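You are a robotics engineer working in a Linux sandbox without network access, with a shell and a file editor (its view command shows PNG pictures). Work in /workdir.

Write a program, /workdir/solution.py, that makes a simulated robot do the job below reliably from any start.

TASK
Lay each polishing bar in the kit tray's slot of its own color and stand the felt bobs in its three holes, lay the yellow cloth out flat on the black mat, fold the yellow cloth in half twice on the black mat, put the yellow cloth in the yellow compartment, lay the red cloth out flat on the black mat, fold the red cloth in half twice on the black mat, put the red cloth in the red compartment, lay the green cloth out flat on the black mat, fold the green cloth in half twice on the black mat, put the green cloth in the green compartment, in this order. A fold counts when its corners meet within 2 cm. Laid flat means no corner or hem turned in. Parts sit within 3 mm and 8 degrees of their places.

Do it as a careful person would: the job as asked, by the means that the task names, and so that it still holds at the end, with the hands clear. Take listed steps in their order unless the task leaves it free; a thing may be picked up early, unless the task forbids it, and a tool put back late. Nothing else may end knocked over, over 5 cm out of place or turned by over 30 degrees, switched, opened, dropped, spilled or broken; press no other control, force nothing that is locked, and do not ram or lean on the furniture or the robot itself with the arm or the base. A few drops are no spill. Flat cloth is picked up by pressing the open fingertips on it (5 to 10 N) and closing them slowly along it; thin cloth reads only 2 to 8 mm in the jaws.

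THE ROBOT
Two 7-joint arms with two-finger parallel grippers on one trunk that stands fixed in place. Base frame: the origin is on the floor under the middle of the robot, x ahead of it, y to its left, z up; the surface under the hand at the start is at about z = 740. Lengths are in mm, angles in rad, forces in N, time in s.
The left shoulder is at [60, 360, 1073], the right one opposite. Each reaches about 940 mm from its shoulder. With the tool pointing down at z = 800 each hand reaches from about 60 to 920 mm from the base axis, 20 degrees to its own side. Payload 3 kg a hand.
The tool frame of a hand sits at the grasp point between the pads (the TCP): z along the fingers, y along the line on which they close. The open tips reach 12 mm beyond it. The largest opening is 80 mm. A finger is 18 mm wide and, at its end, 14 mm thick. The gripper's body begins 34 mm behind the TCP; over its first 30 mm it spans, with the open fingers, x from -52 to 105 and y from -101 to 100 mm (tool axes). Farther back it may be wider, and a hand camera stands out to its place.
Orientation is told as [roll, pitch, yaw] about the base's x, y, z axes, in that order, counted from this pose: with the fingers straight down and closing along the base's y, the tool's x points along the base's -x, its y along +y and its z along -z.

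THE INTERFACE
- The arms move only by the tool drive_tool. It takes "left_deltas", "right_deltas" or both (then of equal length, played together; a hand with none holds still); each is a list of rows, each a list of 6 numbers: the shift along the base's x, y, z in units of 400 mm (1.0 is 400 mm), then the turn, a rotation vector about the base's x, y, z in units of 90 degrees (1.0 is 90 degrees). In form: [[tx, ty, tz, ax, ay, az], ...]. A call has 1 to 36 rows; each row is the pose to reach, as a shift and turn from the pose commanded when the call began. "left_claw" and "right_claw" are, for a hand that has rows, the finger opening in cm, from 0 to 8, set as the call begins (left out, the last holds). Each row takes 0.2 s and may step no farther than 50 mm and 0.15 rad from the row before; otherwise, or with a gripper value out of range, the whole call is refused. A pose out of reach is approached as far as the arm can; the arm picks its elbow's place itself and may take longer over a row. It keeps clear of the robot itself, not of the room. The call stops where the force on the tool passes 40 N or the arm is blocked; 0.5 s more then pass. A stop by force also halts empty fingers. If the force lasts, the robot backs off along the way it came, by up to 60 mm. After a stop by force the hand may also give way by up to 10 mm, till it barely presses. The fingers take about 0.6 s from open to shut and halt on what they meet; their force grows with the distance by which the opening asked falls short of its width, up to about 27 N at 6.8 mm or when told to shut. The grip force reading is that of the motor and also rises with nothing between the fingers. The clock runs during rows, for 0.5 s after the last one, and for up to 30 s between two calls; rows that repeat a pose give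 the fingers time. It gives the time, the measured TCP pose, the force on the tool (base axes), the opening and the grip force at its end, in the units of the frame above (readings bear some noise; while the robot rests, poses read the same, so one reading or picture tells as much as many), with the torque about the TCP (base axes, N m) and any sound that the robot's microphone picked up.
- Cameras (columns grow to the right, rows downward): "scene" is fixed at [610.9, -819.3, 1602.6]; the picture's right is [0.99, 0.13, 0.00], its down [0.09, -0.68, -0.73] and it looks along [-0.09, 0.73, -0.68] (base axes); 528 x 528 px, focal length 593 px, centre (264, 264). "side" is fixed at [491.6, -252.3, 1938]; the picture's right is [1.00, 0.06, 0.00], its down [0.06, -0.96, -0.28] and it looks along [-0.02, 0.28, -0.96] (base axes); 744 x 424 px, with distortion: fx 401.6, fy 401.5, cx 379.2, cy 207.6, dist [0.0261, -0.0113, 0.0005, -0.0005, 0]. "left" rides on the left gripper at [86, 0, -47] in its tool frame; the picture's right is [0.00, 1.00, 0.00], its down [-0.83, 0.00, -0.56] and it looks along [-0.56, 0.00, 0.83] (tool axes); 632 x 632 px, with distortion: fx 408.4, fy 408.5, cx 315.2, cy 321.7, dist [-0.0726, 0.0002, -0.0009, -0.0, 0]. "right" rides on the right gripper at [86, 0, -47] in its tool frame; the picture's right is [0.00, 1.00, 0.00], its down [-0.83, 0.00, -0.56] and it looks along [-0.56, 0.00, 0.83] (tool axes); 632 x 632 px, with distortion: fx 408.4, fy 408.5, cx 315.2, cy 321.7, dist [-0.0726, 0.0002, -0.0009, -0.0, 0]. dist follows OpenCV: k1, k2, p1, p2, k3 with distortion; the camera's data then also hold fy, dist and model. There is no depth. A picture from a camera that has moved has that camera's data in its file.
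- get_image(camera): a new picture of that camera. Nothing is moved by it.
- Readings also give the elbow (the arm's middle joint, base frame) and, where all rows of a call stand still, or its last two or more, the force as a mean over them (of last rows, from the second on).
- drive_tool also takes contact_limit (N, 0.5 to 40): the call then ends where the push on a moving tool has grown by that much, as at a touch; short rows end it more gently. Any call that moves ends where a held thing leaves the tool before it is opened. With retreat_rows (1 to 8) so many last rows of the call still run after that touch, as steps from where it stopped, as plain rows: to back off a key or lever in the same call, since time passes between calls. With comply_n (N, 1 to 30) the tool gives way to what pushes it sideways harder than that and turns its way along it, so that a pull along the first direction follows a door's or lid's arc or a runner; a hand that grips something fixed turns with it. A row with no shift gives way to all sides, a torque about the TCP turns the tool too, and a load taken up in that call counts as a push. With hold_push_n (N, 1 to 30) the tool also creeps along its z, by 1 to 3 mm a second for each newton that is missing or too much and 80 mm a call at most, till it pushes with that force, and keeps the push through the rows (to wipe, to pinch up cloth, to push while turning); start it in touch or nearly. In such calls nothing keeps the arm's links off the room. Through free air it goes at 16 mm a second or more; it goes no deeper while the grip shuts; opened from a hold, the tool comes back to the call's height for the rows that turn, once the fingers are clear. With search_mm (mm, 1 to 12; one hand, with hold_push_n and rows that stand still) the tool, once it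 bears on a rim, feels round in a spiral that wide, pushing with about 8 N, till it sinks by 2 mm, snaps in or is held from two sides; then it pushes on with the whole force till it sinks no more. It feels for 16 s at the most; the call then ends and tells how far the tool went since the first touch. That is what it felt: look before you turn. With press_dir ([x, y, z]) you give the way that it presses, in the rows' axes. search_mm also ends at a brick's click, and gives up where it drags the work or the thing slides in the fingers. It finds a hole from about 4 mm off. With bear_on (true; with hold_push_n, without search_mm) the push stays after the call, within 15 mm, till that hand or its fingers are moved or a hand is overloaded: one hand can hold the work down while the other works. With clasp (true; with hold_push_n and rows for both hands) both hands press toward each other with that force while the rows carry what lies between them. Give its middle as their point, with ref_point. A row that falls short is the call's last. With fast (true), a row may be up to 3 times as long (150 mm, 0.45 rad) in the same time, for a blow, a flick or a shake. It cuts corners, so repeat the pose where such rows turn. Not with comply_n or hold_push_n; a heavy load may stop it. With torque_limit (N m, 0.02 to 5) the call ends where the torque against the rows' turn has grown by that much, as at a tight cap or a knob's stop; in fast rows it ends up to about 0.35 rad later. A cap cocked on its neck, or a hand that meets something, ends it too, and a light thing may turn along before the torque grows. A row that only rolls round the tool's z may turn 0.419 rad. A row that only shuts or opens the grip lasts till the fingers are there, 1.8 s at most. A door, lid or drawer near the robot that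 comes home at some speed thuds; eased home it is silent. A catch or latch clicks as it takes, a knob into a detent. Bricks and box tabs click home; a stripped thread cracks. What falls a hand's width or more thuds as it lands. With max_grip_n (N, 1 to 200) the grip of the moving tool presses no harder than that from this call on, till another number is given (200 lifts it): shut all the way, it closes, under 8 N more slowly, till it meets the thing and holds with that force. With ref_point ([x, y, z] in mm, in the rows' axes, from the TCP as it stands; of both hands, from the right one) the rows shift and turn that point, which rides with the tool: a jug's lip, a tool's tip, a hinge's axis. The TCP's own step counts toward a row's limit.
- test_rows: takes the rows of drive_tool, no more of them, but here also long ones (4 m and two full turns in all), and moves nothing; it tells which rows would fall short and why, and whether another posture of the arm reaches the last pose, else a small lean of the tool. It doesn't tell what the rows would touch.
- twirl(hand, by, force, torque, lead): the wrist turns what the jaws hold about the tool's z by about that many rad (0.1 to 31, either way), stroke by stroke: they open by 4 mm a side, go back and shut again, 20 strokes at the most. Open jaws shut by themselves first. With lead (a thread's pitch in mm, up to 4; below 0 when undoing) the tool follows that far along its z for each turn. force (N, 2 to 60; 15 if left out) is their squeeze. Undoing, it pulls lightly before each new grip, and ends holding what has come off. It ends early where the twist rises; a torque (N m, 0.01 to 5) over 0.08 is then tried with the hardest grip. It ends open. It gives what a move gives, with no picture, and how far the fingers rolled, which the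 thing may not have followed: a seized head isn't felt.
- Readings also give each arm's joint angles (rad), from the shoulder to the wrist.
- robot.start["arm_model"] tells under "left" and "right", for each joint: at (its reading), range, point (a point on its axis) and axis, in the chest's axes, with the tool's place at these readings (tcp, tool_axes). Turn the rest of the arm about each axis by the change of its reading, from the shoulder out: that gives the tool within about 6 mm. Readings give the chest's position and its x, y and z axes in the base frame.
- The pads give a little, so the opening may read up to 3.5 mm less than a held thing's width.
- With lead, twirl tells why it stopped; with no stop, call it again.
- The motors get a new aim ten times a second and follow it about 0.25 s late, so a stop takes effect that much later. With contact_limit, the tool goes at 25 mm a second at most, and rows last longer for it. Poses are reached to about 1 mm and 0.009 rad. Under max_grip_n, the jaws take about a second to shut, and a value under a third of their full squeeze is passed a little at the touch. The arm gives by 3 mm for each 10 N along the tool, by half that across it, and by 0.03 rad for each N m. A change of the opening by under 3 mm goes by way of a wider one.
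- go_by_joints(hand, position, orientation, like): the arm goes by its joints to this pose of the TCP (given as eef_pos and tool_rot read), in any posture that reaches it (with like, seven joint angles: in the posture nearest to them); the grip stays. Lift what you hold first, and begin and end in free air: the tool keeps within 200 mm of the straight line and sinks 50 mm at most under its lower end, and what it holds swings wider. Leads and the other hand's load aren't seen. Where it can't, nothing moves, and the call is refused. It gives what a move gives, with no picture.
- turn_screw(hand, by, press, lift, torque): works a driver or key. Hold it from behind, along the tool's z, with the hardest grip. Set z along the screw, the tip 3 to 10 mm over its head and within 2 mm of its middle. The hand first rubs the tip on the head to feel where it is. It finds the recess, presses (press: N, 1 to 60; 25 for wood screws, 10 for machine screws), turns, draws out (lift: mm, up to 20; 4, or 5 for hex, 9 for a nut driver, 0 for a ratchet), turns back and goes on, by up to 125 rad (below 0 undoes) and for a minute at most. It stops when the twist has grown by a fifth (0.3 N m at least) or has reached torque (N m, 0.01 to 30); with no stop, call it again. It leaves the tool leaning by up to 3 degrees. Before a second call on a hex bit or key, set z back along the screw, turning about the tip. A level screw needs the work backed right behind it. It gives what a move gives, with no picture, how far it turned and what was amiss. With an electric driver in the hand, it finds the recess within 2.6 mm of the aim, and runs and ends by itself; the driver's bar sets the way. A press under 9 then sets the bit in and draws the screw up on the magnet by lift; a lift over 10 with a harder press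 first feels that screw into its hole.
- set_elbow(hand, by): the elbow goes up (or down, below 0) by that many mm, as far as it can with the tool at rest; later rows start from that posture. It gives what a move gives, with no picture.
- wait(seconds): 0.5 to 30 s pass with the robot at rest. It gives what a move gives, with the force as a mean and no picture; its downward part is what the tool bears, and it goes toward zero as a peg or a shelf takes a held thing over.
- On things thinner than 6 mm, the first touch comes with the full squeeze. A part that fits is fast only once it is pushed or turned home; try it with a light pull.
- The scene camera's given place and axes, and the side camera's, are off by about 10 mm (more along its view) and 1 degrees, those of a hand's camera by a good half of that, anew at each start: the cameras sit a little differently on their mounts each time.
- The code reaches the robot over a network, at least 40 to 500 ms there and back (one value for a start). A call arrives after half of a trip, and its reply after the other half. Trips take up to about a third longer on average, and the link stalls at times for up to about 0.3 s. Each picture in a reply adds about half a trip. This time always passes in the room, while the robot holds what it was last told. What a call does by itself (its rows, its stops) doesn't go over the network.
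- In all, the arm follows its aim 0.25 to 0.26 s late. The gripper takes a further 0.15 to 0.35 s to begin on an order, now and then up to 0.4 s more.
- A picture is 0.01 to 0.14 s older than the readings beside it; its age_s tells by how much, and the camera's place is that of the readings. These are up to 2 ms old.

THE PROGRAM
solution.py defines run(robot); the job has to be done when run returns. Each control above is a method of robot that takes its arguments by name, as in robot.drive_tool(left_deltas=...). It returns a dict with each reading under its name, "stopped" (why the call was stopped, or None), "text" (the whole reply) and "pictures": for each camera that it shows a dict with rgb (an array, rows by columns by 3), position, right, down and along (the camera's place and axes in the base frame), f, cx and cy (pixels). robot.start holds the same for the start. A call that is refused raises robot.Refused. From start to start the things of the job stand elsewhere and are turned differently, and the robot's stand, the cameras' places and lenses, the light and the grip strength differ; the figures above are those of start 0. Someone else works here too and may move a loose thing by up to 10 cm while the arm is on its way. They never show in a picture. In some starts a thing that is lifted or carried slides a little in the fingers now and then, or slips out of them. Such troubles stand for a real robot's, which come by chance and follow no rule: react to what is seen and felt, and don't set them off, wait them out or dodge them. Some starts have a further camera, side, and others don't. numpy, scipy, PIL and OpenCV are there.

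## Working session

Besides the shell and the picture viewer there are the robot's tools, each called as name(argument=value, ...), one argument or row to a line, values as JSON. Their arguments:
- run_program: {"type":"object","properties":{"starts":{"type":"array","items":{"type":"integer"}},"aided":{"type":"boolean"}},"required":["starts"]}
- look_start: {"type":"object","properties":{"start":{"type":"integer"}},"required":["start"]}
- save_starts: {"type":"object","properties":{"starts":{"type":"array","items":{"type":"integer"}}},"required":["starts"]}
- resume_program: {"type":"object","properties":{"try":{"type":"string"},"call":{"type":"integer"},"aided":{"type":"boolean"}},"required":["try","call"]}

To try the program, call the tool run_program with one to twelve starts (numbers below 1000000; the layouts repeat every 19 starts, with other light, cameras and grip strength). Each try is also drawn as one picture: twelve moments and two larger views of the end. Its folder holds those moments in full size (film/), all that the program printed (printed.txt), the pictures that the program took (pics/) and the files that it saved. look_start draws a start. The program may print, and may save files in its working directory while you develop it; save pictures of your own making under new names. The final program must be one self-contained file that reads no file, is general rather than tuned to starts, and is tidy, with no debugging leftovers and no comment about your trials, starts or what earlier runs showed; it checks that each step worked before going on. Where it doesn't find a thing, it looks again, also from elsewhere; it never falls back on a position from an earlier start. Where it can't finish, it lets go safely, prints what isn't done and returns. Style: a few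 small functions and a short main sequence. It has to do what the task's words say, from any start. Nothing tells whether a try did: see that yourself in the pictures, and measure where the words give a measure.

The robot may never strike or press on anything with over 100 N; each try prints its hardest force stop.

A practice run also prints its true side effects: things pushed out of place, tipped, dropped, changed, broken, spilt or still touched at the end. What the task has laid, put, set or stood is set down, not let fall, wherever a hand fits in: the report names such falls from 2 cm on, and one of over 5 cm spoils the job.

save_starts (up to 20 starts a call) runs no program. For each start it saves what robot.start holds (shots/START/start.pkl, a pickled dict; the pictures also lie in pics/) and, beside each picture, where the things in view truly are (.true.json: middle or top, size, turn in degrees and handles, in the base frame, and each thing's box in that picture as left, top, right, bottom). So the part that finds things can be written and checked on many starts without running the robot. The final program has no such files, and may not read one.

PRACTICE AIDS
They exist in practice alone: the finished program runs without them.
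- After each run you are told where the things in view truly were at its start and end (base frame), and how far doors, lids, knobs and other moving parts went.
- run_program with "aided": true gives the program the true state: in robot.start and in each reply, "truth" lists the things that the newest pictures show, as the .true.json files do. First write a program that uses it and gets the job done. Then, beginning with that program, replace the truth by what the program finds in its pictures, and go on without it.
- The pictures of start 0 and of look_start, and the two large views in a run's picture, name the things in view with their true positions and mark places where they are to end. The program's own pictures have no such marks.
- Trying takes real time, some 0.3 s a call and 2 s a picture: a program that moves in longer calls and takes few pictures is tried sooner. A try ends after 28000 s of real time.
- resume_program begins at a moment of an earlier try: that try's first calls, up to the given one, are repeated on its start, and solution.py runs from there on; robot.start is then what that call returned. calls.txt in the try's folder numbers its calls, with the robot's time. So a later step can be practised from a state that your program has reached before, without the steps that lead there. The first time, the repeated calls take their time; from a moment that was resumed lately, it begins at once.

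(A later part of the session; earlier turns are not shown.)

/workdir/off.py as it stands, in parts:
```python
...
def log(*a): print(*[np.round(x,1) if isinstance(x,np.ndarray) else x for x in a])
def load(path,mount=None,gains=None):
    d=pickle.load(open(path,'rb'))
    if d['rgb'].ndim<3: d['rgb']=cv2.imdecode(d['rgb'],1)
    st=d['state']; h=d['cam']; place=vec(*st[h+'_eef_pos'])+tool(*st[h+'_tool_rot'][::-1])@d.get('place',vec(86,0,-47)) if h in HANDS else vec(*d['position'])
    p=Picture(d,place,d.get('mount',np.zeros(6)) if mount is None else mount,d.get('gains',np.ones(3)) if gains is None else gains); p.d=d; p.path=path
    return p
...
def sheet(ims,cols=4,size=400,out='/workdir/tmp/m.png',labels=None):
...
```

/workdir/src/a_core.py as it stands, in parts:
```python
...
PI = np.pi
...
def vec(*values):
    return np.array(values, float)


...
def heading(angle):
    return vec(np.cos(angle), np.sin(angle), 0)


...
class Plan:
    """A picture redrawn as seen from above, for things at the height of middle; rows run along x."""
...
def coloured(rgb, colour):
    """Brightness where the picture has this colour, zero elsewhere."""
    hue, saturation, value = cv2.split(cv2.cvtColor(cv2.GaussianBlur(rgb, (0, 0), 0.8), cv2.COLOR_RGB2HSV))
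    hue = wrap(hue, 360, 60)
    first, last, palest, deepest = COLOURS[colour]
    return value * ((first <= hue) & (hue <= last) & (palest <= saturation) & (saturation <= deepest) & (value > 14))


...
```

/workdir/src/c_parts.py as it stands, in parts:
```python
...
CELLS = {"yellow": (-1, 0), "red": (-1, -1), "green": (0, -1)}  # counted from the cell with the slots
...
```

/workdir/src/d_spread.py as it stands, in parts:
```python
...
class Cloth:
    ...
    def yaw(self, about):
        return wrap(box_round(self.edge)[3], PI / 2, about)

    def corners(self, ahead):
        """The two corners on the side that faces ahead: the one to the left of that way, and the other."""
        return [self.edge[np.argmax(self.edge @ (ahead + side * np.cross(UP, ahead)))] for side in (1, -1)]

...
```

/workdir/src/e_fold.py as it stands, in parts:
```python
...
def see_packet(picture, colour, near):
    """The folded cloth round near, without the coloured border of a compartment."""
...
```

run_program(
  starts=[0,1,2,4,7,10,11,12,13,14,16,18],
  aided=true,
)

```text
start 0: the program ran to its end; ended at 1110 s after 647 calls; force stops 2, the hardest at 40 N; side effects: none; picture: runs/033_start0/film.png
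truly, at the start (base frame, mm): felt bob middle [728.0, -94.0, 772.0], turned -62.0 degrees; felt bob middle [747.0, -129.0, 772.0], turned -62.0 degrees; felt bob middle [766.0, -165.0, 772.0], turned -62.0 degrees; white polishing bar middle [732.0, 62.0, 752.0], turned -96.0 degrees; brown polishing bar middle [690.0, 1.0, 752.0], turned -97.0 degrees; blue polishing bar middle [714.0, 140.0, 752.0], turned -94.0 degrees; yellow cloth middle [430.0, 384.0, 755.0]; black mat top [480.0, 130.0, 743.0], turned -90.0 degrees; yellow compartment top [427.0, -122.0, 746.0], turned -90.0 degrees; red cloth middle [602.0, 380.0, 753.0]; red compartment top [427.0, -288.0, 746.0], turned -90.0 degrees; green cloth middle [716.0, 236.0, 755.0]; green compartment top [593.0, -288.0, 746.0], turned -90.0 degrees; cream impeller middle [385.0, -550.0, 746.0], turned -76.0 degrees; hose tail middle [560.0, -545.0, 776.0], turned -90.0 degrees; cream impeller middle [467.0, -550.0, 746.0], turned -68.0 degrees
truly, at the end (base frame, mm): felt bob middle [728.0, -94.0, 772.0], turned -62.0 degrees; felt bob middle [747.0, -129.0, 772.0], turned -62.0 degrees; felt bob middle [766.0, -165.0, 772.0], turned -62.0 degrees; white polishing bar middle [732.0, 62.0, 752.0], turned -96.0 degrees; brown polishing bar middle [735.0, -10.0, 752.0], turned -110.0 degrees; blue polishing bar middle [714.0, 140.0, 752.0], turned -94.0 degrees; yellow cloth middle [424.0, -120.0, 751.0]; black mat top [480.0, 130.0, 743.0], turned -90.0 degrees; yellow compartment top [427.0, -122.0, 746.0], turned -90.0 degrees; red cloth middle [431.0, 153.0, 751.0]; red compartment top [427.0, -288.0, 746.0], turned -90.0 degrees; green cloth middle [717.0, 237.0, 755.0]; green compartment top [593.0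, -288.0, 746.0], turned -90.0 degrees; red poppet middle [560.0, -489.0, 765.0], turned -90.0 degrees; hose tail middle [560.0, -545.0, 776.0], turned -90.0 degrees; cream impeller middle [467.0, -550.0, 746.0], turned -68.0 degrees
the yellow cloth: the corners are 25 mm apart
the yellow cloth: the corners are 31 mm apart
the yellow cloth: done
the red cloth: the cloth does not lie flat

start 1: the program ran to its end; ended at 1301 s after 690 calls; force stops 7, the hardest at 40 N; side effects: none; picture: runs/033_start1/film.png
truly, at the start (base frame, mm): felt bob middle [761.0, -102.0, 772.0], turned -120.0 degrees; felt bob middle [741.0, -137.0, 772.0], turned -120.0 degrees; felt bob middle [721.0, -172.0, 772.0], turned -120.0 degrees; white polishing bar middle [714.0, 56.0, 752.0], turned -87.0 degrees; brown polishing bar middle [690.0, -2.0, 752.0], turned -92.0 degrees; blue polishing bar middle [722.0, 137.0, 752.0], turned -81.0 degrees; yellow cloth middle [430.0, 384.0, 755.0]; black mat top [480.0, 130.0, 743.0], turned -90.0 degrees; yellow compartment top [427.0, -122.0, 746.0], turned -90.0 degrees; red cloth middle [602.0, 380.0, 753.0]; red compartment top [427.0, -288.0, 746.0], turned -90.0 degrees; green cloth middle [716.0, 236.0, 755.0]; green compartment top [593.0, -288.0, 746.0], turned -90.0 degrees; narrow drilled block middle [741.0, -137.0, 751.0], turned -120.0 degrees; polishing kit tray middle [510.0, -205.0, 757.0], turned -90.0 degrees; red poppet middle [560.0, -489.0, 765.0], turned -90.0 degrees
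truly, at the end (base frame, mm): felt bob middle [761.0, -102.0, 772.0], turned -120.0 degrees; felt bob middle [741.0, -137.0, 772.0], turned -120.0 degrees; felt bob middle [721.0, -172.0, 772.0], turned -120.0 degrees; white polishing bar middle [741.0, 60.0, 752.0], turned -84.0 degrees; brown polishing bar middle [690.0, -2.0, 752.0], turned -92.0 degrees; blue polishing bar middle [722.0, 137.0, 752.0], turned -81.0 degrees; yellow cloth middle [424.0, -123.0, 750.0]; black mat top [480.0, 130.0, 743.0], turned -90.0 degrees; yellow compartment top [427.0, -122.0, 746.0], turned -90.0 degrees; red cloth middle [602.0, 380.0, 753.0]; red compartment top [427.0, -288.0, 746.0], turned -90.0 degrees; green cloth middle [502.0, 147.0, 747.0]; green compartment top [593.0, -288.0, 746.0], turned -90.0 degrees; polishing kit tray middle [510.0, -205.0, 757.0], turned -90.0 degrees; narrow drilled block middle [741.0, -137.0, 751.0], turned -120.0 degrees
the yellow cloth: done
the green cloth: a corner is turned in
the green cloth: a corner is turned in

start 2: the program ran to its end; ended at 1301 s after 803 calls; force stops 10, the hardest at 40 N; side effects: none; picture: runs/033_start2/film.png
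truly, at the start (base frame, mm): felt bob middle [797.0, 0.0, 772.0], turned -66.0 degrees; felt bob middle [813.0, -37.0, 772.0], turned -66.0 degrees; felt bob middle [830.0, -73.0, 772.0], turned -66.0 degrees; white polishing bar middle [690.0, 58.0, 752.0], turned -87.0 degrees; brown polishing bar middle [701.0, 0.0, 752.0], turned -83.0 degrees; blue polishing bar middle [736.0, 131.0, 752.0], turned -77.0 degrees; yellow cloth middle [430.0, 384.0, 755.0]; black mat top [480.0, 130.0, 743.0], turned -90.0 degrees; yellow compartment top [427.0, -122.0, 746.0], turned -90.0 degrees; red cloth middle [602.0, 380.0, 753.0]; red compartment top [427.0, -288.0, 746.0], turned -90.0 degrees; green cloth middle [716.0, 236.0, 755.0]; green compartment top [593.0, -288.0, 746.0], turned -90.0 degrees; cream impeller middle [385.0, -550.0, 746.0], turned -76.0 degrees; hose tail middle [560.0, -545.0, 776.0], turned -90.0 degrees; cream impeller middle [467.0, -550.0, 746.0], turned -68.0 degrees
truly, at the end (base frame, mm): felt bob middle [797.0, 0.0, 772.0], turned -66.0 degrees; felt bob middle [813.0, -37.0, 772.0], turned -66.0 degrees; felt bob middle [830.0, -73.0, 772.0], turned -66.0 degrees; white polishing bar middle [690.0, 58.0, 752.0], turned -87.0 degrees; brown polishing bar middle [701.0, 0.0, 752.0], turned -83.0 degrees; blue polishing bar middle [736.0, 131.0, 752.0], turned -77.0 degrees; yellow cloth middle [425.0, -124.0, 750.0]; black mat top [480.0, 130.0, 743.0], turned -90.0 degrees; yellow compartment top [427.0, -122.0, 746.0], turned -90.0 degrees; red cloth middle [427.0, -298.0, 751.0]; red compartment top [427.0, -288.0, 746.0], turned -90.0 degrees; green cloth middle [716.0, 237.0, 755.0]; green compartment top [593.0, -288.0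, 746.0], turned -90.0 degrees; polishing kit tray middle [510.0, -205.0, 757.0], turned -90.0 degrees; red poppet middle [560.0, -489.0, 765.0], turned -90.0 degrees; small drilled block middle [560.0, -515.0, 751.0], turned -90.0 degrees
the red cloth: the cloth does not lie neatly in its compartment
the red cloth: done

start 4: the program ran to its end; ended at 1257 s after 735 calls; force stops 4, the hardest at 40 N; side effects: none; picture: runs/033_start4/film.png
truly, at the start (base frame, mm): felt bob middle [762.0, -127.0, 772.0], turned -100.0 degrees; felt bob middle [755.0, -167.0, 772.0], turned -100.0 degrees; felt bob middle [748.0, -206.0, 772.0], turned -100.0 degrees; white polishing bar middle [693.0, 59.0, 752.0], turned -78.0 degrees; brown polishing bar middle [731.0, -1.0, 752.0], turned -95.0 degrees; blue polishing bar middle [741.0, 123.0, 752.0], turned -82.0 degrees; yellow cloth middle [430.0, 384.0, 755.0]; black mat top [480.0, 130.0, 743.0], turned -90.0 degrees; yellow compartment top [427.0, -122.0, 746.0], turned -90.0 degrees; red cloth middle [602.0, 380.0, 753.0]; red compartment top [427.0, -288.0, 746.0], turned -90.0 degrees; green cloth middle [716.0, 236.0, 755.0]; green compartment top [593.0, -288.0, 746.0], turned -90.0 degrees; polishing kit tray middle [510.0, -205.0, 757.0], turned -90.0 degrees; narrow drilled block middle [755.0, -167.0, 751.0], turned -100.0 degrees
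truly, at the end (base frame, mm): felt bob middle [762.0, -127.0, 772.0], turned -100.0 degrees; felt bob middle [755.0, -167.0, 772.0], turned -100.0 degrees; felt bob middle [748.0, -206.0, 772.0], turned -100.0 degrees; white polishing bar middle [736.0, 73.0, 752.0], turned -64.0 degrees; brown polishing bar middle [731.0, -1.0, 752.0], turned -95.0 degrees; blue polishing bar middle [741.0, 123.0, 752.0], turned -82.0 degrees; yellow cloth middle [425.0, -123.0, 750.0]; black mat top [480.0, 130.0, 743.0], turned -90.0 degrees; yellow compartment top [427.0, -122.0, 746.0], turned -90.0 degrees; red cloth middle [602.0, 380.0, 753.0]; red compartment top [427.0, -288.0, 746.0], turned -90.0 degrees; green cloth middle [594.0, -291.0, 750.0]; green compartment top [593.0, -288.0, 746.0], turned -90.0 degrees; polishing kit tray middle [510.0, -205.0, 757.0], turned -90.0 degrees; red poppet middle [560.0, -489.0, 765.0], turned -90.0 degrees; narrow drilled block middle [755.0, -167.0, 751.0], turned -100.0 degrees
the yellow cloth: the cloth does not lie flat
the yellow cloth: the cloth does not lie flat
the yellow cloth: done
the green cloth: done

start 7: the program ran to its end; ended at 1236 s after 685 calls; force stops 1, the hardest at 40 N; side effects: none; picture: runs/033_start7/film.png
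truly, at the start (base frame, mm): felt bob middle [746.0, -133.0, 772.0], turned -85.0 degrees; felt bob middle [749.0, -173.0, 772.0], turned -85.0 degrees; felt bob middle [753.0, -212.0, 772.0], turned -85.0 degrees; white polishing bar middle [707.0, 57.0, 752.0], turned -77.0 degrees; brown polishing bar middle [690.0, -2.0, 752.0], turned -92.0 degrees; blue polishing bar middle [738.0, 131.0, 752.0], turned -76.0 degrees; yellow cloth middle [430.0, 384.0, 755.0]; black mat top [480.0, 130.0, 743.0], turned -90.0 degrees; yellow compartment top [427.0, -122.0, 746.0], turned -90.0 degrees; red cloth middle [602.0, 380.0, 753.0]; red compartment top [427.0, -288.0, 746.0], turned -90.0 degrees; green cloth middle [716.0, 236.0, 755.0]; green compartment top [593.0, -288.0, 746.0], turned -90.0 degrees; narrow drilled block middle [749.0, -173.0, 751.0], turned -85.0 degrees; polishing kit tray middle [510.0, -205.0, 757.0], turned -90.0 degrees
truly, at the end (base frame, mm): felt bob middle [657.0, -127.0, 780.0], turned -166.0 degrees; felt bob middle [659.0, -75.0, 780.0], turned 10.0 degrees; felt bob middle [753.0, -212.0, 772.0], turned -85.0 degrees; white polishing bar middle [734.0, 65.0, 752.0], turned -72.0 degrees; brown polishing bar middle [691.0, -3.0, 752.0], turned -92.0 degrees; blue polishing bar middle [738.0, 131.0, 752.0], turned -76.0 degrees; yellow cloth middle [427.0, -123.0, 750.0]; black mat top [480.0, 130.0, 743.0], turned -90.0 degrees; yellow compartment top [429.0, -123.0, 746.0], turned -91.0 degrees; red cloth middle [602.0, 380.0, 753.0]; red compartment top [425.0, -289.0, 746.0], turned -91.0 degrees; green cloth middle [594.0, -294.0, 750.0]; green compartment top [591.0, -292.0, 746.0], turned -91.0 degrees; polishing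 kit tray middle [510.0, -208.0, 757.0], turned -91.0 degrees; red poppet middle [560.0, -489.0, 765.0], turned -90.0 degrees; narrow drilled block middle [749.0, -173.0, 751.0], turned -85.0 degrees
standing bob 0: done
standing bob 1: STAGED
standing bob 1: STAGED
standing bob 1: done
standing bob 2: done
the yellow cloth: done
the green cloth: done

start 10: the program ran to its end; ended at 1257 s after 736 calls; force stops 2, the hardest at 40 N; side effects: none; picture: runs/033_start10/film.png
truly, at the start (base frame, mm): felt bob middle [737.0, -75.0, 772.0], turned -103.0 degrees; felt bob middle [729.0, -114.0, 772.0], turned -103.0 degrees; felt bob middle [720.0, -153.0, 772.0], turned -103.0 degrees; white polishing bar middle [720.0, 54.0, 752.0], turned -89.0 degrees; brown polishing bar middle [700.0, 5.0, 752.0], turned -93.0 degrees; blue polishing bar middle [698.0, 123.0, 752.0], turned -72.0 degrees; yellow cloth middle [429.0, 384.0, 755.0]; black mat top [480.0, 130.0, 743.0], turned -90.0 degrees; yellow compartment top [427.0, -122.0, 746.0], turned -90.0 degrees; red cloth middle [602.0, 380.0, 753.0]; red compartment top [427.0, -288.0, 746.0], turned -90.0 degrees; green cloth middle [716.0, 237.0, 755.0]; green compartment top [593.0, -288.0, 746.0], turned -90.0 degrees; polishing kit tray middle [510.0, -205.0, 757.0], turned -90.0 degrees; narrow drilled block middle [729.0, -114.0, 751.0], turned -103.0 degrees
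truly, at the end (base frame, mm): felt bob middle [737.0, -75.0, 772.0], turned -103.0 degrees; felt bob middle [729.0, -114.0, 772.0], turned -103.0 degrees; felt bob middle [720.0, -153.0, 772.0], turned -103.0 degrees; white polishing bar middle [740.0, 57.0, 752.0], turned -84.0 degrees; brown polishing bar middle [738.0, 0.0, 752.0], turned -101.0 degrees; blue polishing bar middle [698.0, 123.0, 752.0], turned -72.0 degrees; yellow cloth middle [424.0, -125.0, 750.0]; black mat top [480.0, 130.0, 743.0], turned -90.0 degrees; yellow compartment top [427.0, -122.0, 746.0], turned -90.0 degrees; red cloth middle [602.0, 380.0, 753.0]; red compartment top [427.0, -288.0, 746.0], turned -90.0 degrees; green cloth middle [606.0, -286.0, 749.0]; green compartment top [593.0, -288.0, 746.0], turned -90.0 degrees; polishing kit tray middle [510.0, -205.0, 757.0], turned -90.0 degrees; narrow drilled block middle [729.0, -114.0, 751.0], turned -103.0 degrees; red poppet middle [560.0, -489.0, 765.0], turned -90.0 degrees
the yellow cloth: the corners are 25 mm apart
the yellow cloth: the cloth does not lie flat
the yellow cloth: done
the green cloth: done

start 11: the program ran to its end; ended at 1301 s after 753 calls; force stops 1, the hardest at 40 N; side effects: pk green is still touched; picture: runs/033_start11/film.png
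truly, at the start (base frame, mm): felt bob middle [727.0, -145.0, 772.0], turned -94.0 degrees; felt bob middle [724.0, -184.0, 772.0], turned -94.0 degrees; felt bob middle [721.0, -224.0, 772.0], turned -94.0 degrees; white polishing bar middle [723.0, 64.0, 752.0], turned -84.0 degrees; brown polishing bar middle [712.0, 13.0, 752.0], turned -88.0 degrees; blue polishing bar middle [713.0, 138.0, 752.0], turned -93.0 degrees; yellow cloth middle [429.0, 384.0, 755.0]; black mat top [480.0, 130.0, 743.0], turned -90.0 degrees; yellow compartment top [427.0, -122.0, 746.0], turned -90.0 degrees; red cloth middle [602.0, 380.0, 753.0]; red compartment top [427.0, -288.0, 746.0], turned -90.0 degrees; green cloth middle [716.0, 237.0, 755.0]; green compartment top [593.0, -288.0, 746.0], turned -90.0 degrees; polishing kit tray middle [510.0, -205.0, 757.0], turned -90.0 degrees; narrow drilled block middle [724.0, -184.0, 751.0], turned -94.0 degrees
truly, at the end (base frame, mm): felt bob middle [727.0, -145.0, 772.0], turned -94.0 degrees; felt bob middle [724.0, -184.0, 772.0], turned -94.0 degrees; felt bob middle [721.0, -224.0, 772.0], turned -94.0 degrees; white polishing bar middle [723.0, 64.0, 752.0], turned -84.0 degrees; brown polishing bar middle [742.0, 11.0, 752.0], turned -92.0 degrees; blue polishing bar middle [713.0, 138.0, 752.0], turned -93.0 degrees; yellow cloth middle [426.0, -124.0, 750.0]; black mat top [480.0, 130.0, 743.0], turned -90.0 degrees; red cloth middle [424.0, -293.0, 750.0]; red compartment top [427.0, -288.0, 746.0], turned -90.0 degrees; green cloth middle [498.0, 144.0, 746.0]; green compartment top [593.0, -288.0, 746.0], turned -90.0 degrees; polishing kit tray middle [510.0, -205.0, 757.0], turned -90.0 degrees; narrow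 drilled block middle [724.0, -184.0, 751.0], turned -94.0 degrees
the red cloth: done
the yellow cloth: the cloth does not lie flat
the yellow cloth: done
the green cloth: the cloth does not lie flat

start 12: the program ran to its end; ended at 1230 s after 665 calls; force stops 0; side effects: none; picture: runs/033_start12/film.png
truly, at the start (base frame, mm): felt bob middle [799.0, -73.0, 772.0], turned -102.0 degrees; felt bob middle [790.0, -112.0, 772.0], turned -102.0 degrees; felt bob middle [782.0, -151.0, 772.0], turned -102.0 degrees; white polishing bar middle [727.0, 52.0, 752.0], turned -78.0 degrees; brown polishing bar middle [706.0, -3.0, 752.0], turned -92.0 degrees; blue polishing bar middle [695.0, 126.0, 752.0], turned -87.0 degrees; yellow cloth middle [429.0, 384.0, 755.0]; black mat top [480.0, 130.0, 743.0], turned -90.0 degrees; yellow compartment top [427.0, -122.0, 746.0], turned -90.0 degrees; red cloth middle [602.0, 380.0, 753.0]; red compartment top [427.0, -288.0, 746.0], turned -90.0 degrees; green cloth middle [716.0, 237.0, 755.0]; green compartment top [593.0, -288.0, 746.0], turned -90.0 degrees; polishing kit tray middle [510.0, -205.0, 757.0], turned -90.0 degrees; narrow drilled block middle [790.0, -112.0, 751.0], turned -102.0 degrees
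truly, at the end (base frame, mm): felt bob middle [799.0, -73.0, 772.0], turned -102.0 degrees; felt bob middle [790.0, -112.0, 772.0], turned -102.0 degrees; felt bob middle [782.0, -151.0, 772.0], turned -102.0 degrees; white polishing bar middle [739.0, 54.0, 752.0], turned -77.0 degrees; brown polishing bar middle [706.0, -3.0, 752.0], turned -92.0 degrees; blue polishing bar middle [695.0, 126.0, 752.0], turned -87.0 degrees; yellow cloth middle [422.0, -121.0, 750.0]; black mat top [480.0, 130.0, 743.0], turned -90.0 degrees; yellow compartment top [427.0, -122.0, 746.0], turned -90.0 degrees; red cloth middle [435.0, -291.0, 751.0]; red compartment top [427.0, -288.0, 746.0], turned -90.0 degrees; green cloth middle [716.0, 238.0, 755.0]; green compartment top [593.0, -288.0, 746.0], turned -90.0 degrees; polishing kit tray middle [510.0, -205.0, 757.0], turned -90.0 degrees; red poppet middle [560.0, -489.0, 765.0], turned -90.0 degrees; cream impeller middle [385.0, -550.0, 746.0], turned -76.0 degrees
the yellow cloth: done
the red cloth: the cloth does not lie flat
the red cloth: done

start 13: the program ran to its end; ended at 1300 s after 750 calls; force stops 0; side effects: pk red is still touched; picture: runs/033_start13/film.png
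truly, at the start (base frame, mm): felt bob middle [749.0, -66.0, 772.0], turned -93.0 degrees; felt bob middle [747.0, -106.0, 772.0], turned -93.0 degrees; felt bob middle [745.0, -146.0, 772.0], turned -93.0 degrees; white polishing bar middle [729.0, 57.0, 752.0], turned -81.0 degrees; brown polishing bar middle [690.0, -2.0, 752.0], turned -92.0 degrees; blue polishing bar middle [732.0, 120.0, 752.0], turned -99.0 degrees; yellow cloth middle [430.0, 384.0, 755.0]; black mat top [480.0, 130.0, 743.0], turned -90.0 degrees; yellow compartment top [427.0, -122.0, 746.0], turned -90.0 degrees; red cloth middle [602.0, 380.0, 753.0]; red compartment top [427.0, -288.0, 746.0], turned -90.0 degrees; green cloth middle [716.0, 236.0, 755.0]; green compartment top [593.0, -288.0, 746.0], turned -90.0 degrees; cream impeller middle [385.0, -550.0, 746.0], turned -76.0 degrees; cream impeller middle [467.0, -550.0, 746.0], turned -68.0 degrees; cream impeller middle [385.0, -635.0, 746.0], turned -90.0 degrees
truly, at the end (base frame, mm): felt bob middle [749.0, -66.0, 772.0], turned -93.0 degrees; felt bob middle [747.0, -106.0, 772.0], turned -93.0 degrees; felt bob middle [745.0, -146.0, 772.0], turned -93.0 degrees; white polishing bar middle [738.0, 60.0, 752.0], turned -79.0 degrees; brown polishing bar middle [736.0, -11.0, 752.0], turned -108.0 degrees; blue polishing bar middle [732.0, 120.0, 752.0], turned -99.0 degrees; yellow cloth middle [426.0, -125.0, 750.0]; black mat top [480.0, 130.0, 743.0], turned -90.0 degrees; yellow compartment top [427.0, -122.0, 746.0], turned -90.0 degrees; red cloth middle [497.0, 144.0, 751.0]; red compartment top [427.0, -288.0, 746.0], turned -90.0 degrees; green cloth middle [590.0, -289.0, 750.0]; green compartment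 top [593.0, -288.0, 746.0], turned -90.0 degrees; polishing kit tray middle [510.0, -205.0, 757.0], turned -90.0 degrees; narrow drilled block middle [747.0, -106.0, 751.0], turned -93.0 degrees
the yellow cloth: done
the green cloth: the hands do not get to the cloth
the green cloth: done

start 14: the program ran to its end; ended at 1096 s after 554 calls; force stops 1, the hardest at 40 N; side effects: none; picture: runs/033_start14/film.png
truly, at the start (base frame, mm): felt bob middle [775.0, -22.0, 772.0], turned -89.0 degrees; felt bob middle [776.0, -62.0, 772.0], turned -89.0 degrees; felt bob middle [777.0, -102.0, 772.0], turned -89.0 degrees; white polishing bar middle [723.0, 61.0, 752.0], turned -80.0 degrees; brown polishing bar middle [677.0, 1.0, 752.0], turned -95.0 degrees; blue polishing bar middle [728.0, 134.0, 752.0], turned -92.0 degrees; yellow cloth middle [430.0, 384.0, 755.0]; black mat top [480.0, 130.0, 743.0], turned -90.0 degrees; yellow compartment top [427.0, -122.0, 746.0], turned -90.0 degrees; red cloth middle [602.0, 380.0, 753.0]; red compartment top [427.0, -288.0, 746.0], turned -90.0 degrees; green cloth middle [716.0, 236.0, 755.0]; green compartment top [593.0, -288.0, 746.0], turned -90.0 degrees; cream impeller middle [385.0, -550.0, 746.0], turned -76.0 degrees; cream impeller middle [467.0, -550.0, 746.0], turned -68.0 degrees; cream impeller middle [385.0, -635.0, 746.0], turned -90.0 degrees
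truly, at the end (base frame, mm): felt bob middle [657.0, -174.0, 780.0], turned -51.0 degrees; felt bob middle [657.0, -122.0, 780.0], turned -78.0 degrees; felt bob middle [657.0, -70.0, 780.0], turned -89.0 degrees; white polishing bar middle [739.0, 65.0, 752.0], turned -78.0 degrees; brown polishing bar middle [691.0, 0.0, 752.0], turned -97.0 degrees; blue polishing bar middle [728.0, 134.0, 752.0], turned -92.0 degrees; yellow cloth middle [463.0, 123.0, 744.0]; black mat top [480.0, 130.0, 743.0], turned -90.0 degrees; yellow compartment top [428.0, -120.0, 746.0], turned -90.0 degrees; red cloth middle [425.0, -291.0, 750.0]; red compartment top [427.0, -286.0, 746.0], turned -90.0 degrees; green cloth middle [716.0, 238.0, 755.0]; green compartment top [593.0, -287.0, 746.0], turned -90.0 degrees; red poppet middle [560.0, -489.0, 765.0], turned -90.0 degrees; hose tail middle [560.0, -545.0, 776.0], turned -90.0 degrees; cream impeller middle [467.0, -550.0, 746.0], turned -68.0 degrees
standing bob 0: done
standing bob 1: STAGED
standing bob 1: STAGED
standing bob 1: done
standing bob 2: done
the red cloth: done
the yellow cloth: a corner is turned in
the yellow cloth: a corner is turned in

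start 16: the program ran to its end; ended at 1289 s after 748 calls; force stops 3, the hardest at 40 N; side effects: none; picture: runs/033_start16/film.png
truly, at the start (base frame, mm): felt bob middle [784.0, -5.0, 772.0], turned -86.0 degrees; felt bob middle [786.0, -45.0, 772.0], turned -86.0 degrees; felt bob middle [789.0, -85.0, 772.0], turned -86.0 degrees; white polishing bar middle [729.0, 58.0, 752.0], turned -76.0 degrees; brown polishing bar middle [686.0, 1.0, 752.0], turned -91.0 degrees; blue polishing bar middle [695.0, 145.0, 752.0], turned -90.0 degrees; yellow cloth middle [430.0, 384.0, 755.0]; black mat top [480.0, 130.0, 743.0], turned -90.0 degrees; yellow compartment top [427.0, -122.0, 746.0], turned -90.0 degrees; red cloth middle [602.0, 380.0, 753.0]; red compartment top [427.0, -288.0, 746.0], turned -90.0 degrees; green cloth middle [716.0, 236.0, 755.0]; green compartment top [593.0, -288.0, 746.0], turned -90.0 degrees; cream impeller middle [385.0, -550.0, 746.0], turned -76.0 degrees; cream impeller middle [467.0, -550.0, 746.0], turned -68.0 degrees; cream impeller middle [385.0, -635.0, 746.0], turned -90.0 degrees
truly, at the end (base frame, mm): felt bob middle [658.0, -173.0, 780.0], turned -48.0 degrees; felt bob middle [658.0, -122.0, 780.0], turned -166.0 degrees; felt bob middle [658.0, -69.0, 780.0], turned -85.0 degrees; white polishing bar middle [741.0, 58.0, 752.0], turned -78.0 degrees; brown polishing bar middle [734.0, -8.0, 752.0], turned -102.0 degrees; blue polishing bar middle [695.0, 145.0, 752.0], turned -90.0 degrees; yellow cloth middle [429.0, -122.0, 750.0]; black mat top [480.0, 130.0, 743.0], turned -90.0 degrees; yellow compartment top [429.0, -120.0, 746.0], turned -90.0 degrees; red cloth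 middle [602.0, 380.0, 753.0]; red compartment top [428.0, -286.0, 746.0], turned -90.0 degrees; green cloth middle [593.0, -287.0, 750.0]; green compartment top [594.0, -287.0, 746.0], turned -90.0 degrees; polishing kit tray middle [511.0, -204.0, 757.0], turned -90.0 degrees; red poppet middle [560.0, -489.0, 765.0], turned -90.0 degrees; cream impeller middle [385.0, -550.0, 746.0], turned -76.0 degrees
standing bob 0: done
standing bob 1: STAGED
standing bob 1: STAGED
standing bob 1: done
standing bob 2: done
the yellow cloth: the cloth does not lie flat
the yellow cloth: stopped in row 3 (left hand): the force on the tool passed its limit at 40 N (the readings are from after the stop); the commanded pose is now the measured one
the yellow cloth: done
the green cloth: done

start 18: the program ran to its end; ended at 1300 s after 759 calls; force stops 1, the hardest at 40 N; side effects: pk red is still touched; picture: runs/033_start18/film.png
truly, at the start (base frame, mm): felt bob middle [761.0, -108.0, 772.0], turned -74.0 degrees; felt bob middle [772.0, -146.0, 772.0], turned -74.0 degrees; felt bob middle [783.0, -185.0, 772.0], turned -74.0 degrees; white polishing bar middle [728.0, 70.0, 752.0], turned -93.0 degrees; brown polishing bar middle [706.0, 8.0, 752.0], turned -95.0 degrees; blue polishing bar middle [696.0, 130.0, 752.0], turned -95.0 degrees; yellow cloth middle [429.0, 384.0, 755.0]; black mat top [480.0, 130.0, 743.0], turned -90.0 degrees; yellow compartment top [427.0, -122.0, 746.0], turned -90.0 degrees; red cloth middle [602.0, 380.0, 753.0]; red compartment top [427.0, -288.0, 746.0], turned -90.0 degrees; green cloth middle [716.0, 237.0, 755.0]; green compartment top [593.0, -288.0, 746.0], turned -90.0 degrees; polishing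 kit tray middle [510.0, -205.0, 757.0], turned -90.0 degrees; narrow drilled block middle [772.0, -146.0, 751.0], turned -74.0 degrees; red poppet middle [560.0, -489.0, 765.0], turned -90.0 degrees
truly, at the end (base frame, mm): felt bob middle [657.0, -173.0, 780.0], turned -34.0 degrees; felt bob middle [656.0, -122.0, 780.0], turned 15.0 degrees; felt bob middle [657.0, -70.0, 780.0], turned -74.0 degrees; white polishing bar middle [728.0, 70.0, 752.0], turned -93.0 degrees; brown polishing bar middle [738.0, 3.0, 752.0], turned -101.0 degrees; blue polishing bar middle [696.0, 130.0, 752.0], turned -95.0 degrees; yellow cloth middle [431.0, -125.0, 750.0]; black mat top [480.0, 130.0, 743.0], turned -90.0 degrees; yellow compartment top [428.0, -121.0, 746.0], turned -90.0 degrees; red cloth middle [477.0, 126.0, 746.0]; red compartment top [427.0, -287.0, 746.0], turned -90.0 degrees; green cloth middle [716.0, 238.0, 755.0]; green compartment top [593.0, -288.0, 746.0], turned -90.0 degrees; polishing kit tray middle [511.0, -205.0, 757.0], turned -90.0 degrees; narrow drilled block middle [771.0, -146.0, 751.0], turned -74.0 degrees
standing bob 0: done
standing bob 1: STAGED
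standing bob 1: STAGED
standing bob 1: done
standing bob 2: done
the yellow cloth: the cloth does not lie neatly in its compartment
the yellow cloth: done
```

```bash
cd /workdir; grep -E 'FILLED|SEEN|FALLEN|TROUBLE|DONE|DEPTH|LYING|pic .*(find_tray)' runs/033_start7/log.txt | cut -c1-150 | head -70; for s in 14 16 18; do echo == $s; grep -E 'FALLEN|TROUBLE|DONE' runs/033_start$s/log.txt | cut -c1-80 | head -7; done
```

```text
  pic 10 right find_tray/survey
  pic 11 right stand_bob/find_tray/survey
  FILLED 0
  FILLED 1
  FILLED 2
  SEEN a felt bob 16.50 [751.4,-212.0,798.0] [751.5,-212.1,798.0] [751.3,-211.9,798.0] 0.09
  SEEN a felt bob 16.50 [748.1,-172.5,798.0] [748.1,-172.7,798.0] [748.1,-172.3,798.0] 0.00
  SEEN a felt bob 16.50 [744.1,-132.7,798.0] [744.1,-133.1,798.0] [744.1,-132.3,798.0] 0.00
  DEPTH 4 0.30 [0.4,0.6,21.3]
  pic 15 right stand_bob/seat_part/find_tray/survey
  FILLED 0 [-1.3,-0.7,0.0]
DONE 0 True
  pic 16 right stand_bob/find_tray/survey
  FILLED 0 [-1.3,-0.1,0.0]
  FILLED 1 [-1.4,-52.1,0.0]
  FILLED 2
  SEEN a felt bob 16.50 [751.5,-211.9,798.0] [751.3,-212.3,798.0] [751.7,-211.5,798.0] 0.17
  SEEN a felt bob 16.50 [747.7,-172.3,798.0] [747.3,-172.7,798.0] [748.1,-171.9,798.0] 0.35
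TROUBLE stand_bob bob STAGED
  pic 19 right stand_bob/find_tray/survey
  FILLED 0 [36.8,-4.9,0.0] [-1.0,-0.1,0.0]
  FILLED 1 [36.3,-56.9,0.0] [-1.6,-52.3,0.0]
  FILLED 2
  SEEN a felt bob 16.50 [751.6,-212.0,798.0] [751.5,-212.1,798.0] [751.7,-211.9,798.0] 0.09
  SEEN a felt bob 16.50 [703.0,-182.5,789.9] [700.1,-182.3,798.0] [699.7,-179.1,798.0] 0.17
TROUBLE stand_bob bob STAGED
  pic 22 right stand_bob/find_tray/survey
  FILLED 0
  FILLED 1
  FILLED 2
  SEEN a felt bob 16.50 [751.3,-212.1,798.0] [751.3,-212.3,798.0] [751.3,-211.9,798.0] 0.00
  SEEN a felt bob 21 [698.7,-190.5,756.0] [699.3,-190.7,756.0] [698.1,-190.3,756.0] 0.57
  SEEN a felt bob 21 [656.6,-175.0,797.5] [661.3,-175.1,784.0] [658.7,-180.1,784.0] 1.25
  FALLEN 0 0.00 17.00
  LYING [447.8,126.5,752.0] 53.20 0.13 [-8.9,-1.1,0.0]
  DEPTH 4 1.23 [-0.1,-0.2,20.0]
  pic 27 right stand_bob/seat_part/find_tray/survey
  FILLED 1 [-3.2,-0.8,0.0]
DONE 1 True
  pic 28 right stand_bob/find_tray/survey
  FILLED 0 [-2.8,51.2,0.0] [14.6,-6.7,0.0]
  FILLED 1 [-3.1,-0.7,0.0] [14.0,-58.9,0.0]
  FILLED 2 [-3.7,-52.6,0.0]
  SEEN a felt bob 16.50 [751.8,-212.0,798.0] [751.7,-212.3,798.0] [751.9,-211.7,798.0] 0.09
  SEEN a felt bob 21 [698.9,-190.3,756.0] [699.3,-190.3,756.0] [698.5,-190.3,756.0] 0.38
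  FALLEN 0 1.57 20.90
  LYING [494.6,132.1,752.0] 52.00 0.00 [-9.2,0.1,0.0]
  DEPTH 4 0.25 [-1.3,3.4,20.1]
  pic 33 right stand_bob/seat_part/find_tray/survey
  FILLED 2 [-4.5,-50.3,0.0] [-0.4,0.2,0.0]
DONE 2 True
  pic 60 right put_away/find_tray/survey
DONE yellow True
  pic 87 right put_away/find_tray/survey
DONE green True
== 14
DONE 0 True
TROUBLE stand_bob bob STAGED
TROUBLE stand_bob bob STAGED
DONE 1 True
DONE 2 True
DONE red True
TROUBLE pack_cloth yellow a corner is turned in
== 16
DONE 0 True
TROUBLE stand_bob bob STAGED
TROUBLE stand_bob bob STAGED
  FALLEN 0 1.57 20.70
DONE 1 True
DONE 2 True
TROUBLE pack_cloth yellow the cloth does not lie flat
== 18
DONE 0 True
TROUBLE stand_bob bob STAGED
TROUBLE stand_bob bob STAGED
  FALLEN 0 1.57 21.00
DONE 1 True
DONE 2 True
TROUBLE pack_cloth yellow the cloth does not lie neatly in its compartment
```

```bash
cd /workdir; cat > tmp/pr.py <<'E'
from off import *
import off; off.log=lambda *a:0
import sys,re
np.seterr(all='ignore')
def cases(run):
  for f in sorted(glob.glob(f'runs/{run}_start*/log.txt'),key=lambda f:int(re.search(r'start(\d+)',f)[1])):
    d=f[:-8]; s=re.search(r'start(\d+)',f)[1]; P=[]
    for l in open(f):
        if l.startswith(('CLOTH','STOWED')): mid=vec(*eval(l.split()[2]))
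        if l.startswith('  pic'): P.append(int(l.split()[1]))
        if 'QUAD' in l: stray=float(l.split()[-1])
        if l.startswith('GAP'): g=float(l.split()[1]); top=P[-1]
        if l.startswith('PROBE'): yield s,d,top,mid,stray,g,l.split()[1],np.array([z for _,z in eval(l.split(' ',2)[2])])
if __name__=='__main__':
  for s,d,top,mid,stray,g,tag,Z in cases('033'):
    print(f'{s:>2}:{top:<3}',tag[0],'s%2.0f g%2.0f'%(stray,g),'|'.join(' '.join('%2.0f'%(10*(z-9)) for z in r) for r in Z))
E
./py tmp/pr.py
```

```text
 0:78  m s 5 g13 36 36 33|29 29 26|38 38 35|39 38 35|35 36 32|38 39 36| 6  5  5
 0:83  c s 5 g16 39 39 36|33 33 30
 1:28  m s 5 g10 38 38 34|30 31 28|38 38 34|39 38 34|37 36 32|36 36 33|11  6  6
 1:33  c s 5 g11 39 39 34|30 30 28
 2:28  m s 6 g11 33 33 29|28 28 25|36 36 32|35 36 32|35 35 32|33 32 29| 3  3  3
 2:58  m s13 g 0 33 33 32|28 28 25|35 35 31|37 35 32|36 36 33|35 34 31| 3  3  2
 2:63  c s13 g 6 37 36 33|27 30 28
 2:96  m s 5 g 0 35 36 32|25 26 25|35 32 31|37 37 33|33 35 31|34 35 31| 3  4  4
 2:101 c s 5 g 0 35 35 32|29 28 25
 4:54  m s 6 g 0 34 34 30|25 26 23|32 33 29|31 32 28|31 31 27|30 31 27| 1  1  0
 4:59  c s 6 g 0 32 32 29|25 25 22
 4:78  m s 6 g15 33 33 29|22 23 20|31 31 28|30 32 28|32 32 27|32 32 29|-2 -2 -2
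 4:83  c s 6 g 9 34 34 30|22 23 20
 7:57  m s 8 g 4 36 37 33|27 27 25|36 36 33|38 38 34|37 36 32|35 34 31| 3  2  2
 7:62  c s 8 g 5 37 37 34|29 28 26
 7:84  m s 5 g11 37 38 33|27 27 25|37 38 34|38 36 33|36 38 33|36 37 33| 3  3  3
 7:89  c s 5 g14 35 35 34|27 27 25
10:59  m s 5 g 6 37 37 33|28 29 26|37 37 33|37 37 33|35 36 32|37 36 33| 5  4  4
10:64  c s 5 g 0 36 35 32|27 27 25
10:83  m s 9 g 6 37 36 32|28 29 26|35 36 31|36 36 35|34 36 32|34 36 31| 5  5  5
10:88  c s 9 g14 35 35 32|29 29 28
11:28  m s 4 g11 34 33 31|29 30 26|33 34 30|35 36 31|35 35 32|34 35 32| 5  2  2
11:33  c s 4 g 6 38 37 32|28 28 26
11:61  m s14 g 9 35 35 32|26 26 27|33 34 31|35 36 29|35 34 32|35 34 30| 2  2  2
11:66  c s14 g 8 38 38 32|26 27 25
12:39  m s 7 g 6 33 33 29|26 27 24|33 33 30|32 33 29|32 32 29|33 33 29| 1  1  1
12:44  c s 7 g 1 34 34 29|26 25 23
12:79  m s13 g17 29 31 28|29 28 26|27 28 25|32 32 29|32 33 29|29 30 26| 2  1  1
12:84  c s13 g17 32 32 29|32 32 25
13:28  m s 5 g 8 38 40 36|31 33 30|43 42 39|40 40 36|38 39 37|39 39 36| 6  6  6
13:33  c s 5 g 4 42 42 39|32 32 28
13:60  m s 6 g 7 41 40 35|31 32 29|41 40 35|39 39 35|38 40 34|37 38 35| 7  7  7
13:65  c s 6 g 6 40 40 36|32 32 29
13:89  m s 4 g 9 35 37 35|37 35 31|36 37 35|38 38 35|39 38 34|35 36 33| 7  6  6
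14:52  m s 6 g 0 34 33 30|25 25 22|32 32 29|32 31 25|33 31 27|33 34 30| 0  0  0
14:57  c s 6 g 0 33 32 28|23 23 23
16:65  m s11 g 7 34 33 32|27 28 25|35 36 31|36 35 30|35 36 30|36 35 32| 3  3  3
16:70  c s11 g 7 35 35 32|28 28 25
16:89  m s 4 g11 38 37 30|25 26 23|38 37 33|36 36 33|37 37 33|32 33 30| 2  2  2
16:94  c s 4 g 7 38 38 33|28 28 25
18:50  m s 9 g11 32 32 29|24 25 22|32 32 29|29 30 27|30 31 28|32 32 29| 0 -1 -1
18:77  m s 8 g 6 33 30 28|23 24 21|34 32 30|33 34 28|30 31 28|30 31 27| 2  0  0
18:82  c s 8 g 0 33 33 29|24 25 22
```

```bash
cd /workdir; cat > tmp/pr2.py <<'E'
import sys; sys.path.insert(0,'tmp')
from pr import *
ims=[];lab=[]
def G(rgb):
    g=rgb.max(axis=2); return cv2.cvtColor(np.clip((g/np.percentile(g,70))**1.3*200,0,255).astype(np.uint8),cv2.COLOR_GRAY2BGR)[::-1,::-1].copy()
for s,d,top,mid,stray,g,tag,Z in cases('033'):
    if tag!='mat': continue
    p=load(f'{d}/s{top:03d}.pkl'); col=max(CELLS,key=lambda c:(coloured(Plan(p,mid,30,2).rgb,c)>0).sum())
    c=see_packet(p,col,mid); ahead,left=heading(c.yaw(0)),heading(c.yaw(0)+PI/2); k=c.corners(-ahead)[0]
    ims.append(G(Plan(load(f'{d}/s{top+1:03d}.pkl'),k+20*(ahead+left),30,.2).rgb)); lab.append(f'{s}:{top} s{stray:.0f} g{g:.0f} t{10*(Z[[0,2],1].mean()-Z[-1,1]):.0f}')
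sheet(ims,6,290,labels=lab)
E
./py tmp/pr2.py
```

```text
(no output)
```

View /workdir/tmp/m.png

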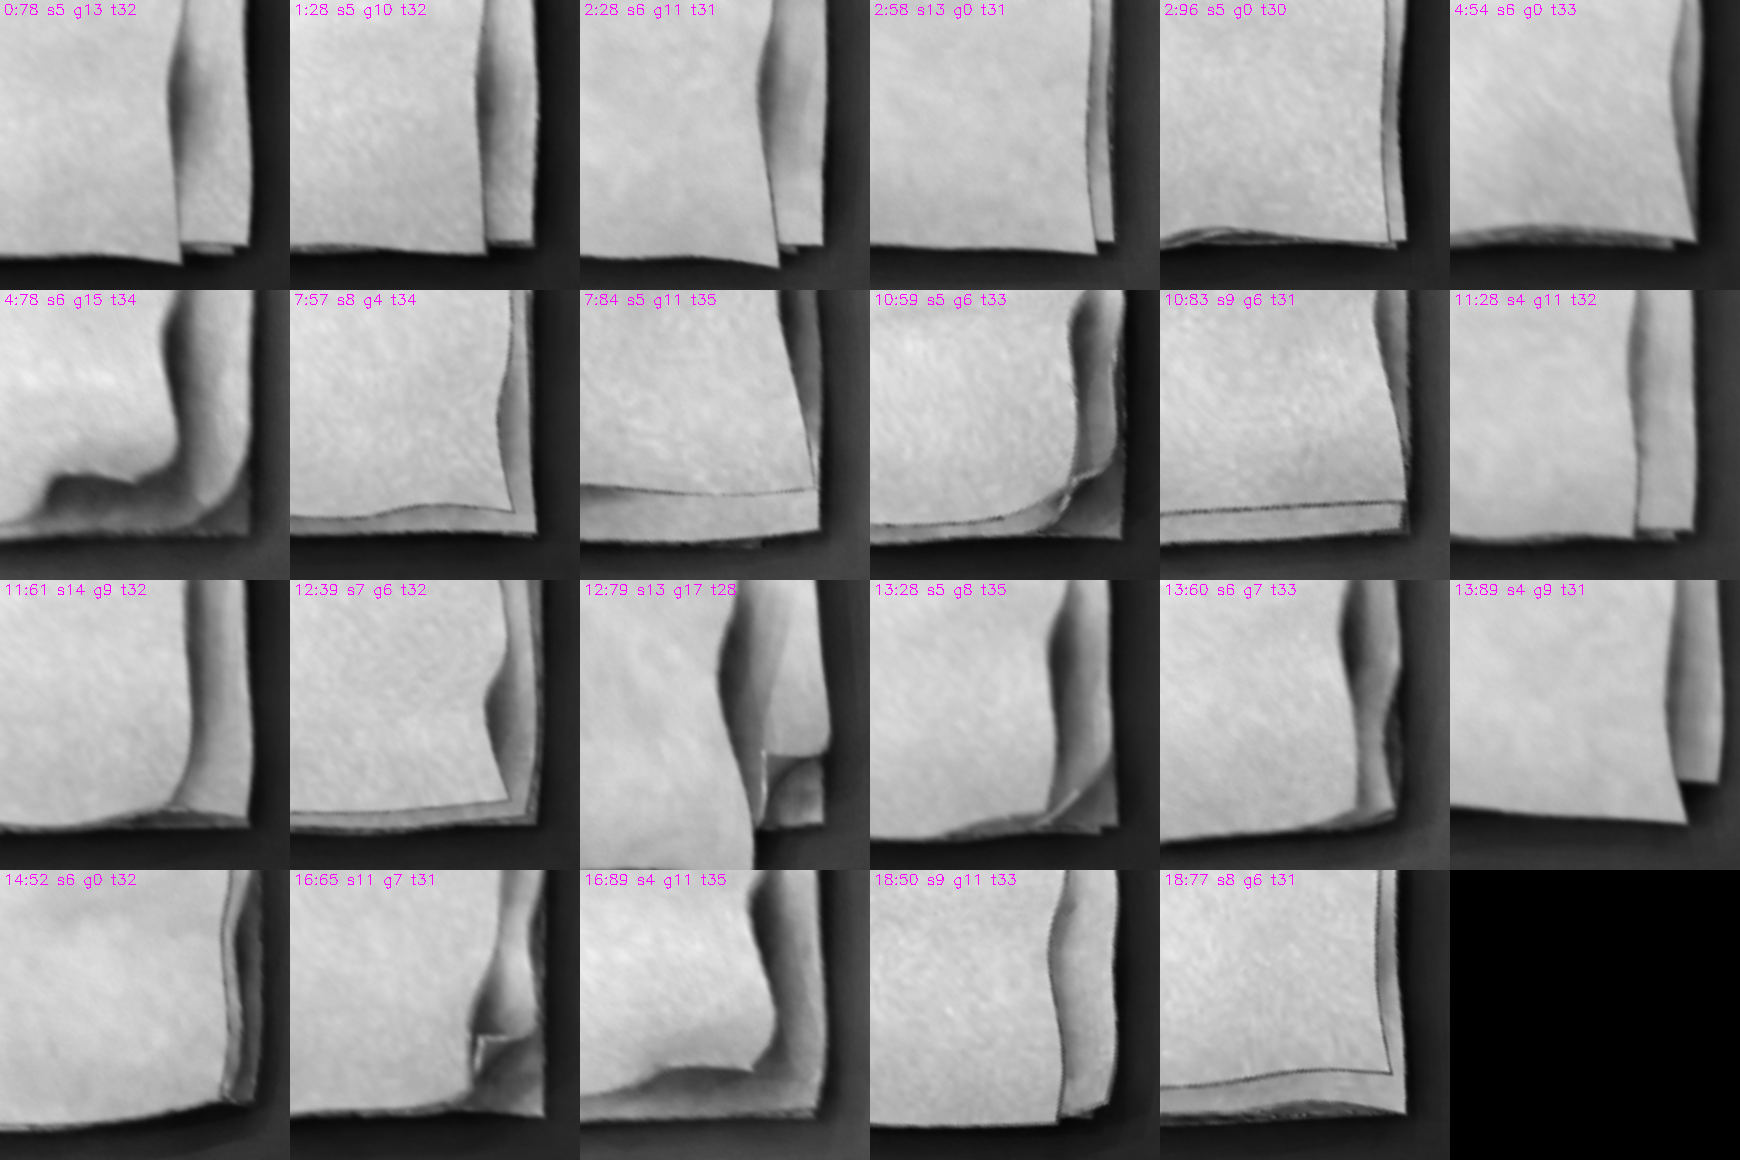

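```bash
cd /workdir; cat > tmp/pr3.py <<'E'
import sys; sys.path.insert(0,'tmp')
from pr import *
rows=[[] for _ in range(4)];lab=[]
def G(rgb):
    g=rgb.max(axis=2); return cv2.cvtColor(np.clip((g/np.percentile(g,70))**1.5*200,0,255).astype(np.uint8),cv2.COLOR_GRAY2BGR)[::-1,::-1].copy()
for s,d,top,mid,stray,g,tag,Z in cases('033'):
    if tag=='mat': use=f'{s}:{top}' in '4:78 10:59 11:61 13:28 16:89 16:65 12:79'.split()
    if not use: continue
    p=load(f'{d}/s{top:03d}.pkl'); col=max(CELLS,key=lambda c:(coloured(Plan(p,mid,30,2).rgb,c)>0).sum())
    c=see_packet(p,col,mid); ahead,left=heading(c.yaw(0)),heading(c.yaw(0)+PI/2); k=c.corners(-ahead)[0]
    for r,n in (((0,top),(1,top+2)) if tag=='mat' else ((2,top),(3,top+1))):
        rows[r].append(G(Plan(load(f'{d}/s{n:03d}.pkl'),k+20*(ahead+left),30,.2).rgb))
    if tag=='mat': lab.append(f'{s}:{top}')
sheet(sum(rows,[]),7,220,labels=lab*4)
ims=[]
for n in (15,19,22,23,24,27,28):
    p=load(f'runs/033_start7/s{n:03d}.pkl'); ims.append(bgr(Plan(p,vec(670,-160,806),70,.5).rgb)[::-1,::-1].copy())
sheet(ims,7,220,labels=(15,19,22,23,24,27,28),out='tmp/m2.png')
cv2.imwrite('tmp/m.png',np.vstack([cv2.imread('tmp/m.png'),cv2.imread('tmp/m2.png')]))
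E
./py tmp/pr3.py; awk '/STAGED/{n++} n==1' runs/033_start7/log.txt | grep '^t' | tail -14 | cut -c1-170
```

```text
t120 recover/free_hands/park n1 l[431.4,429.6,1060.7] F[-1,0,0] w50.0 g0 
t121 recover/free_hands n1 r[700.6,-183.4,851.1] F[0,-1,-1] w50.2 g0 
t125 recover/free_hands/park n18 r[427.7,-428.8,1058.2] F[0,1,0] w50.2 g0 
t128 stand_bob/find_tray/survey/travel n13 r[556.1,-119.5,1069.0] F[1,0,-1] w50.2 g0 
t131 stand_bob/locate/survey/travel n4 r[650.0,-176.0,1076.6] F[1,-1,0] w50.2 g0 
t133 stand_bob/locate/survey/find n4 r[649.4,-41.8,1072.6] F[0,0,0] w50.2 g0 
t137 ake_bob/take_standing/take_standing/grasp/travel n8 r[702.4,-186.6,822.2] F[0,0,0] w26.3 g0 
t138 d_bob/take_bob/take_standing/take_standing/grasp n4 r[703.4,-180.1,814.7] F[0,0,1] w26.3 g0 
t140 d_bob/take_bob/take_standing/take_standing/grasp n3 r[702.6,-183.3,808.3] F[-1,1,0] w26.3 g0 
t142 _bob/take_standing/take_standing/grasp/feel_down n7 r[703.0,-181.6,776.3] F[0,0,0] w26.3 g0 
t143 d_bob/take_bob/take_standing/take_standing/grasp n1 r[703.1,-181.7,776.6] F[0,0,0] w17.2 g25 
t144 stand_bob/take_bob/take_standing/lift n3 r[703.7,-183.1,835.1] F[0,0,1] w17.2 g25 
t146 stand_bob/take_bob/take_standing n3 r[700.3,-192.5,825.0] F[0,0,0] w17.2 g24 
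t148 stand_bob/take_bob/take_standing n3 r[699.4,-192.6,824.8] F[0,1,0] w39.8 g0 
```

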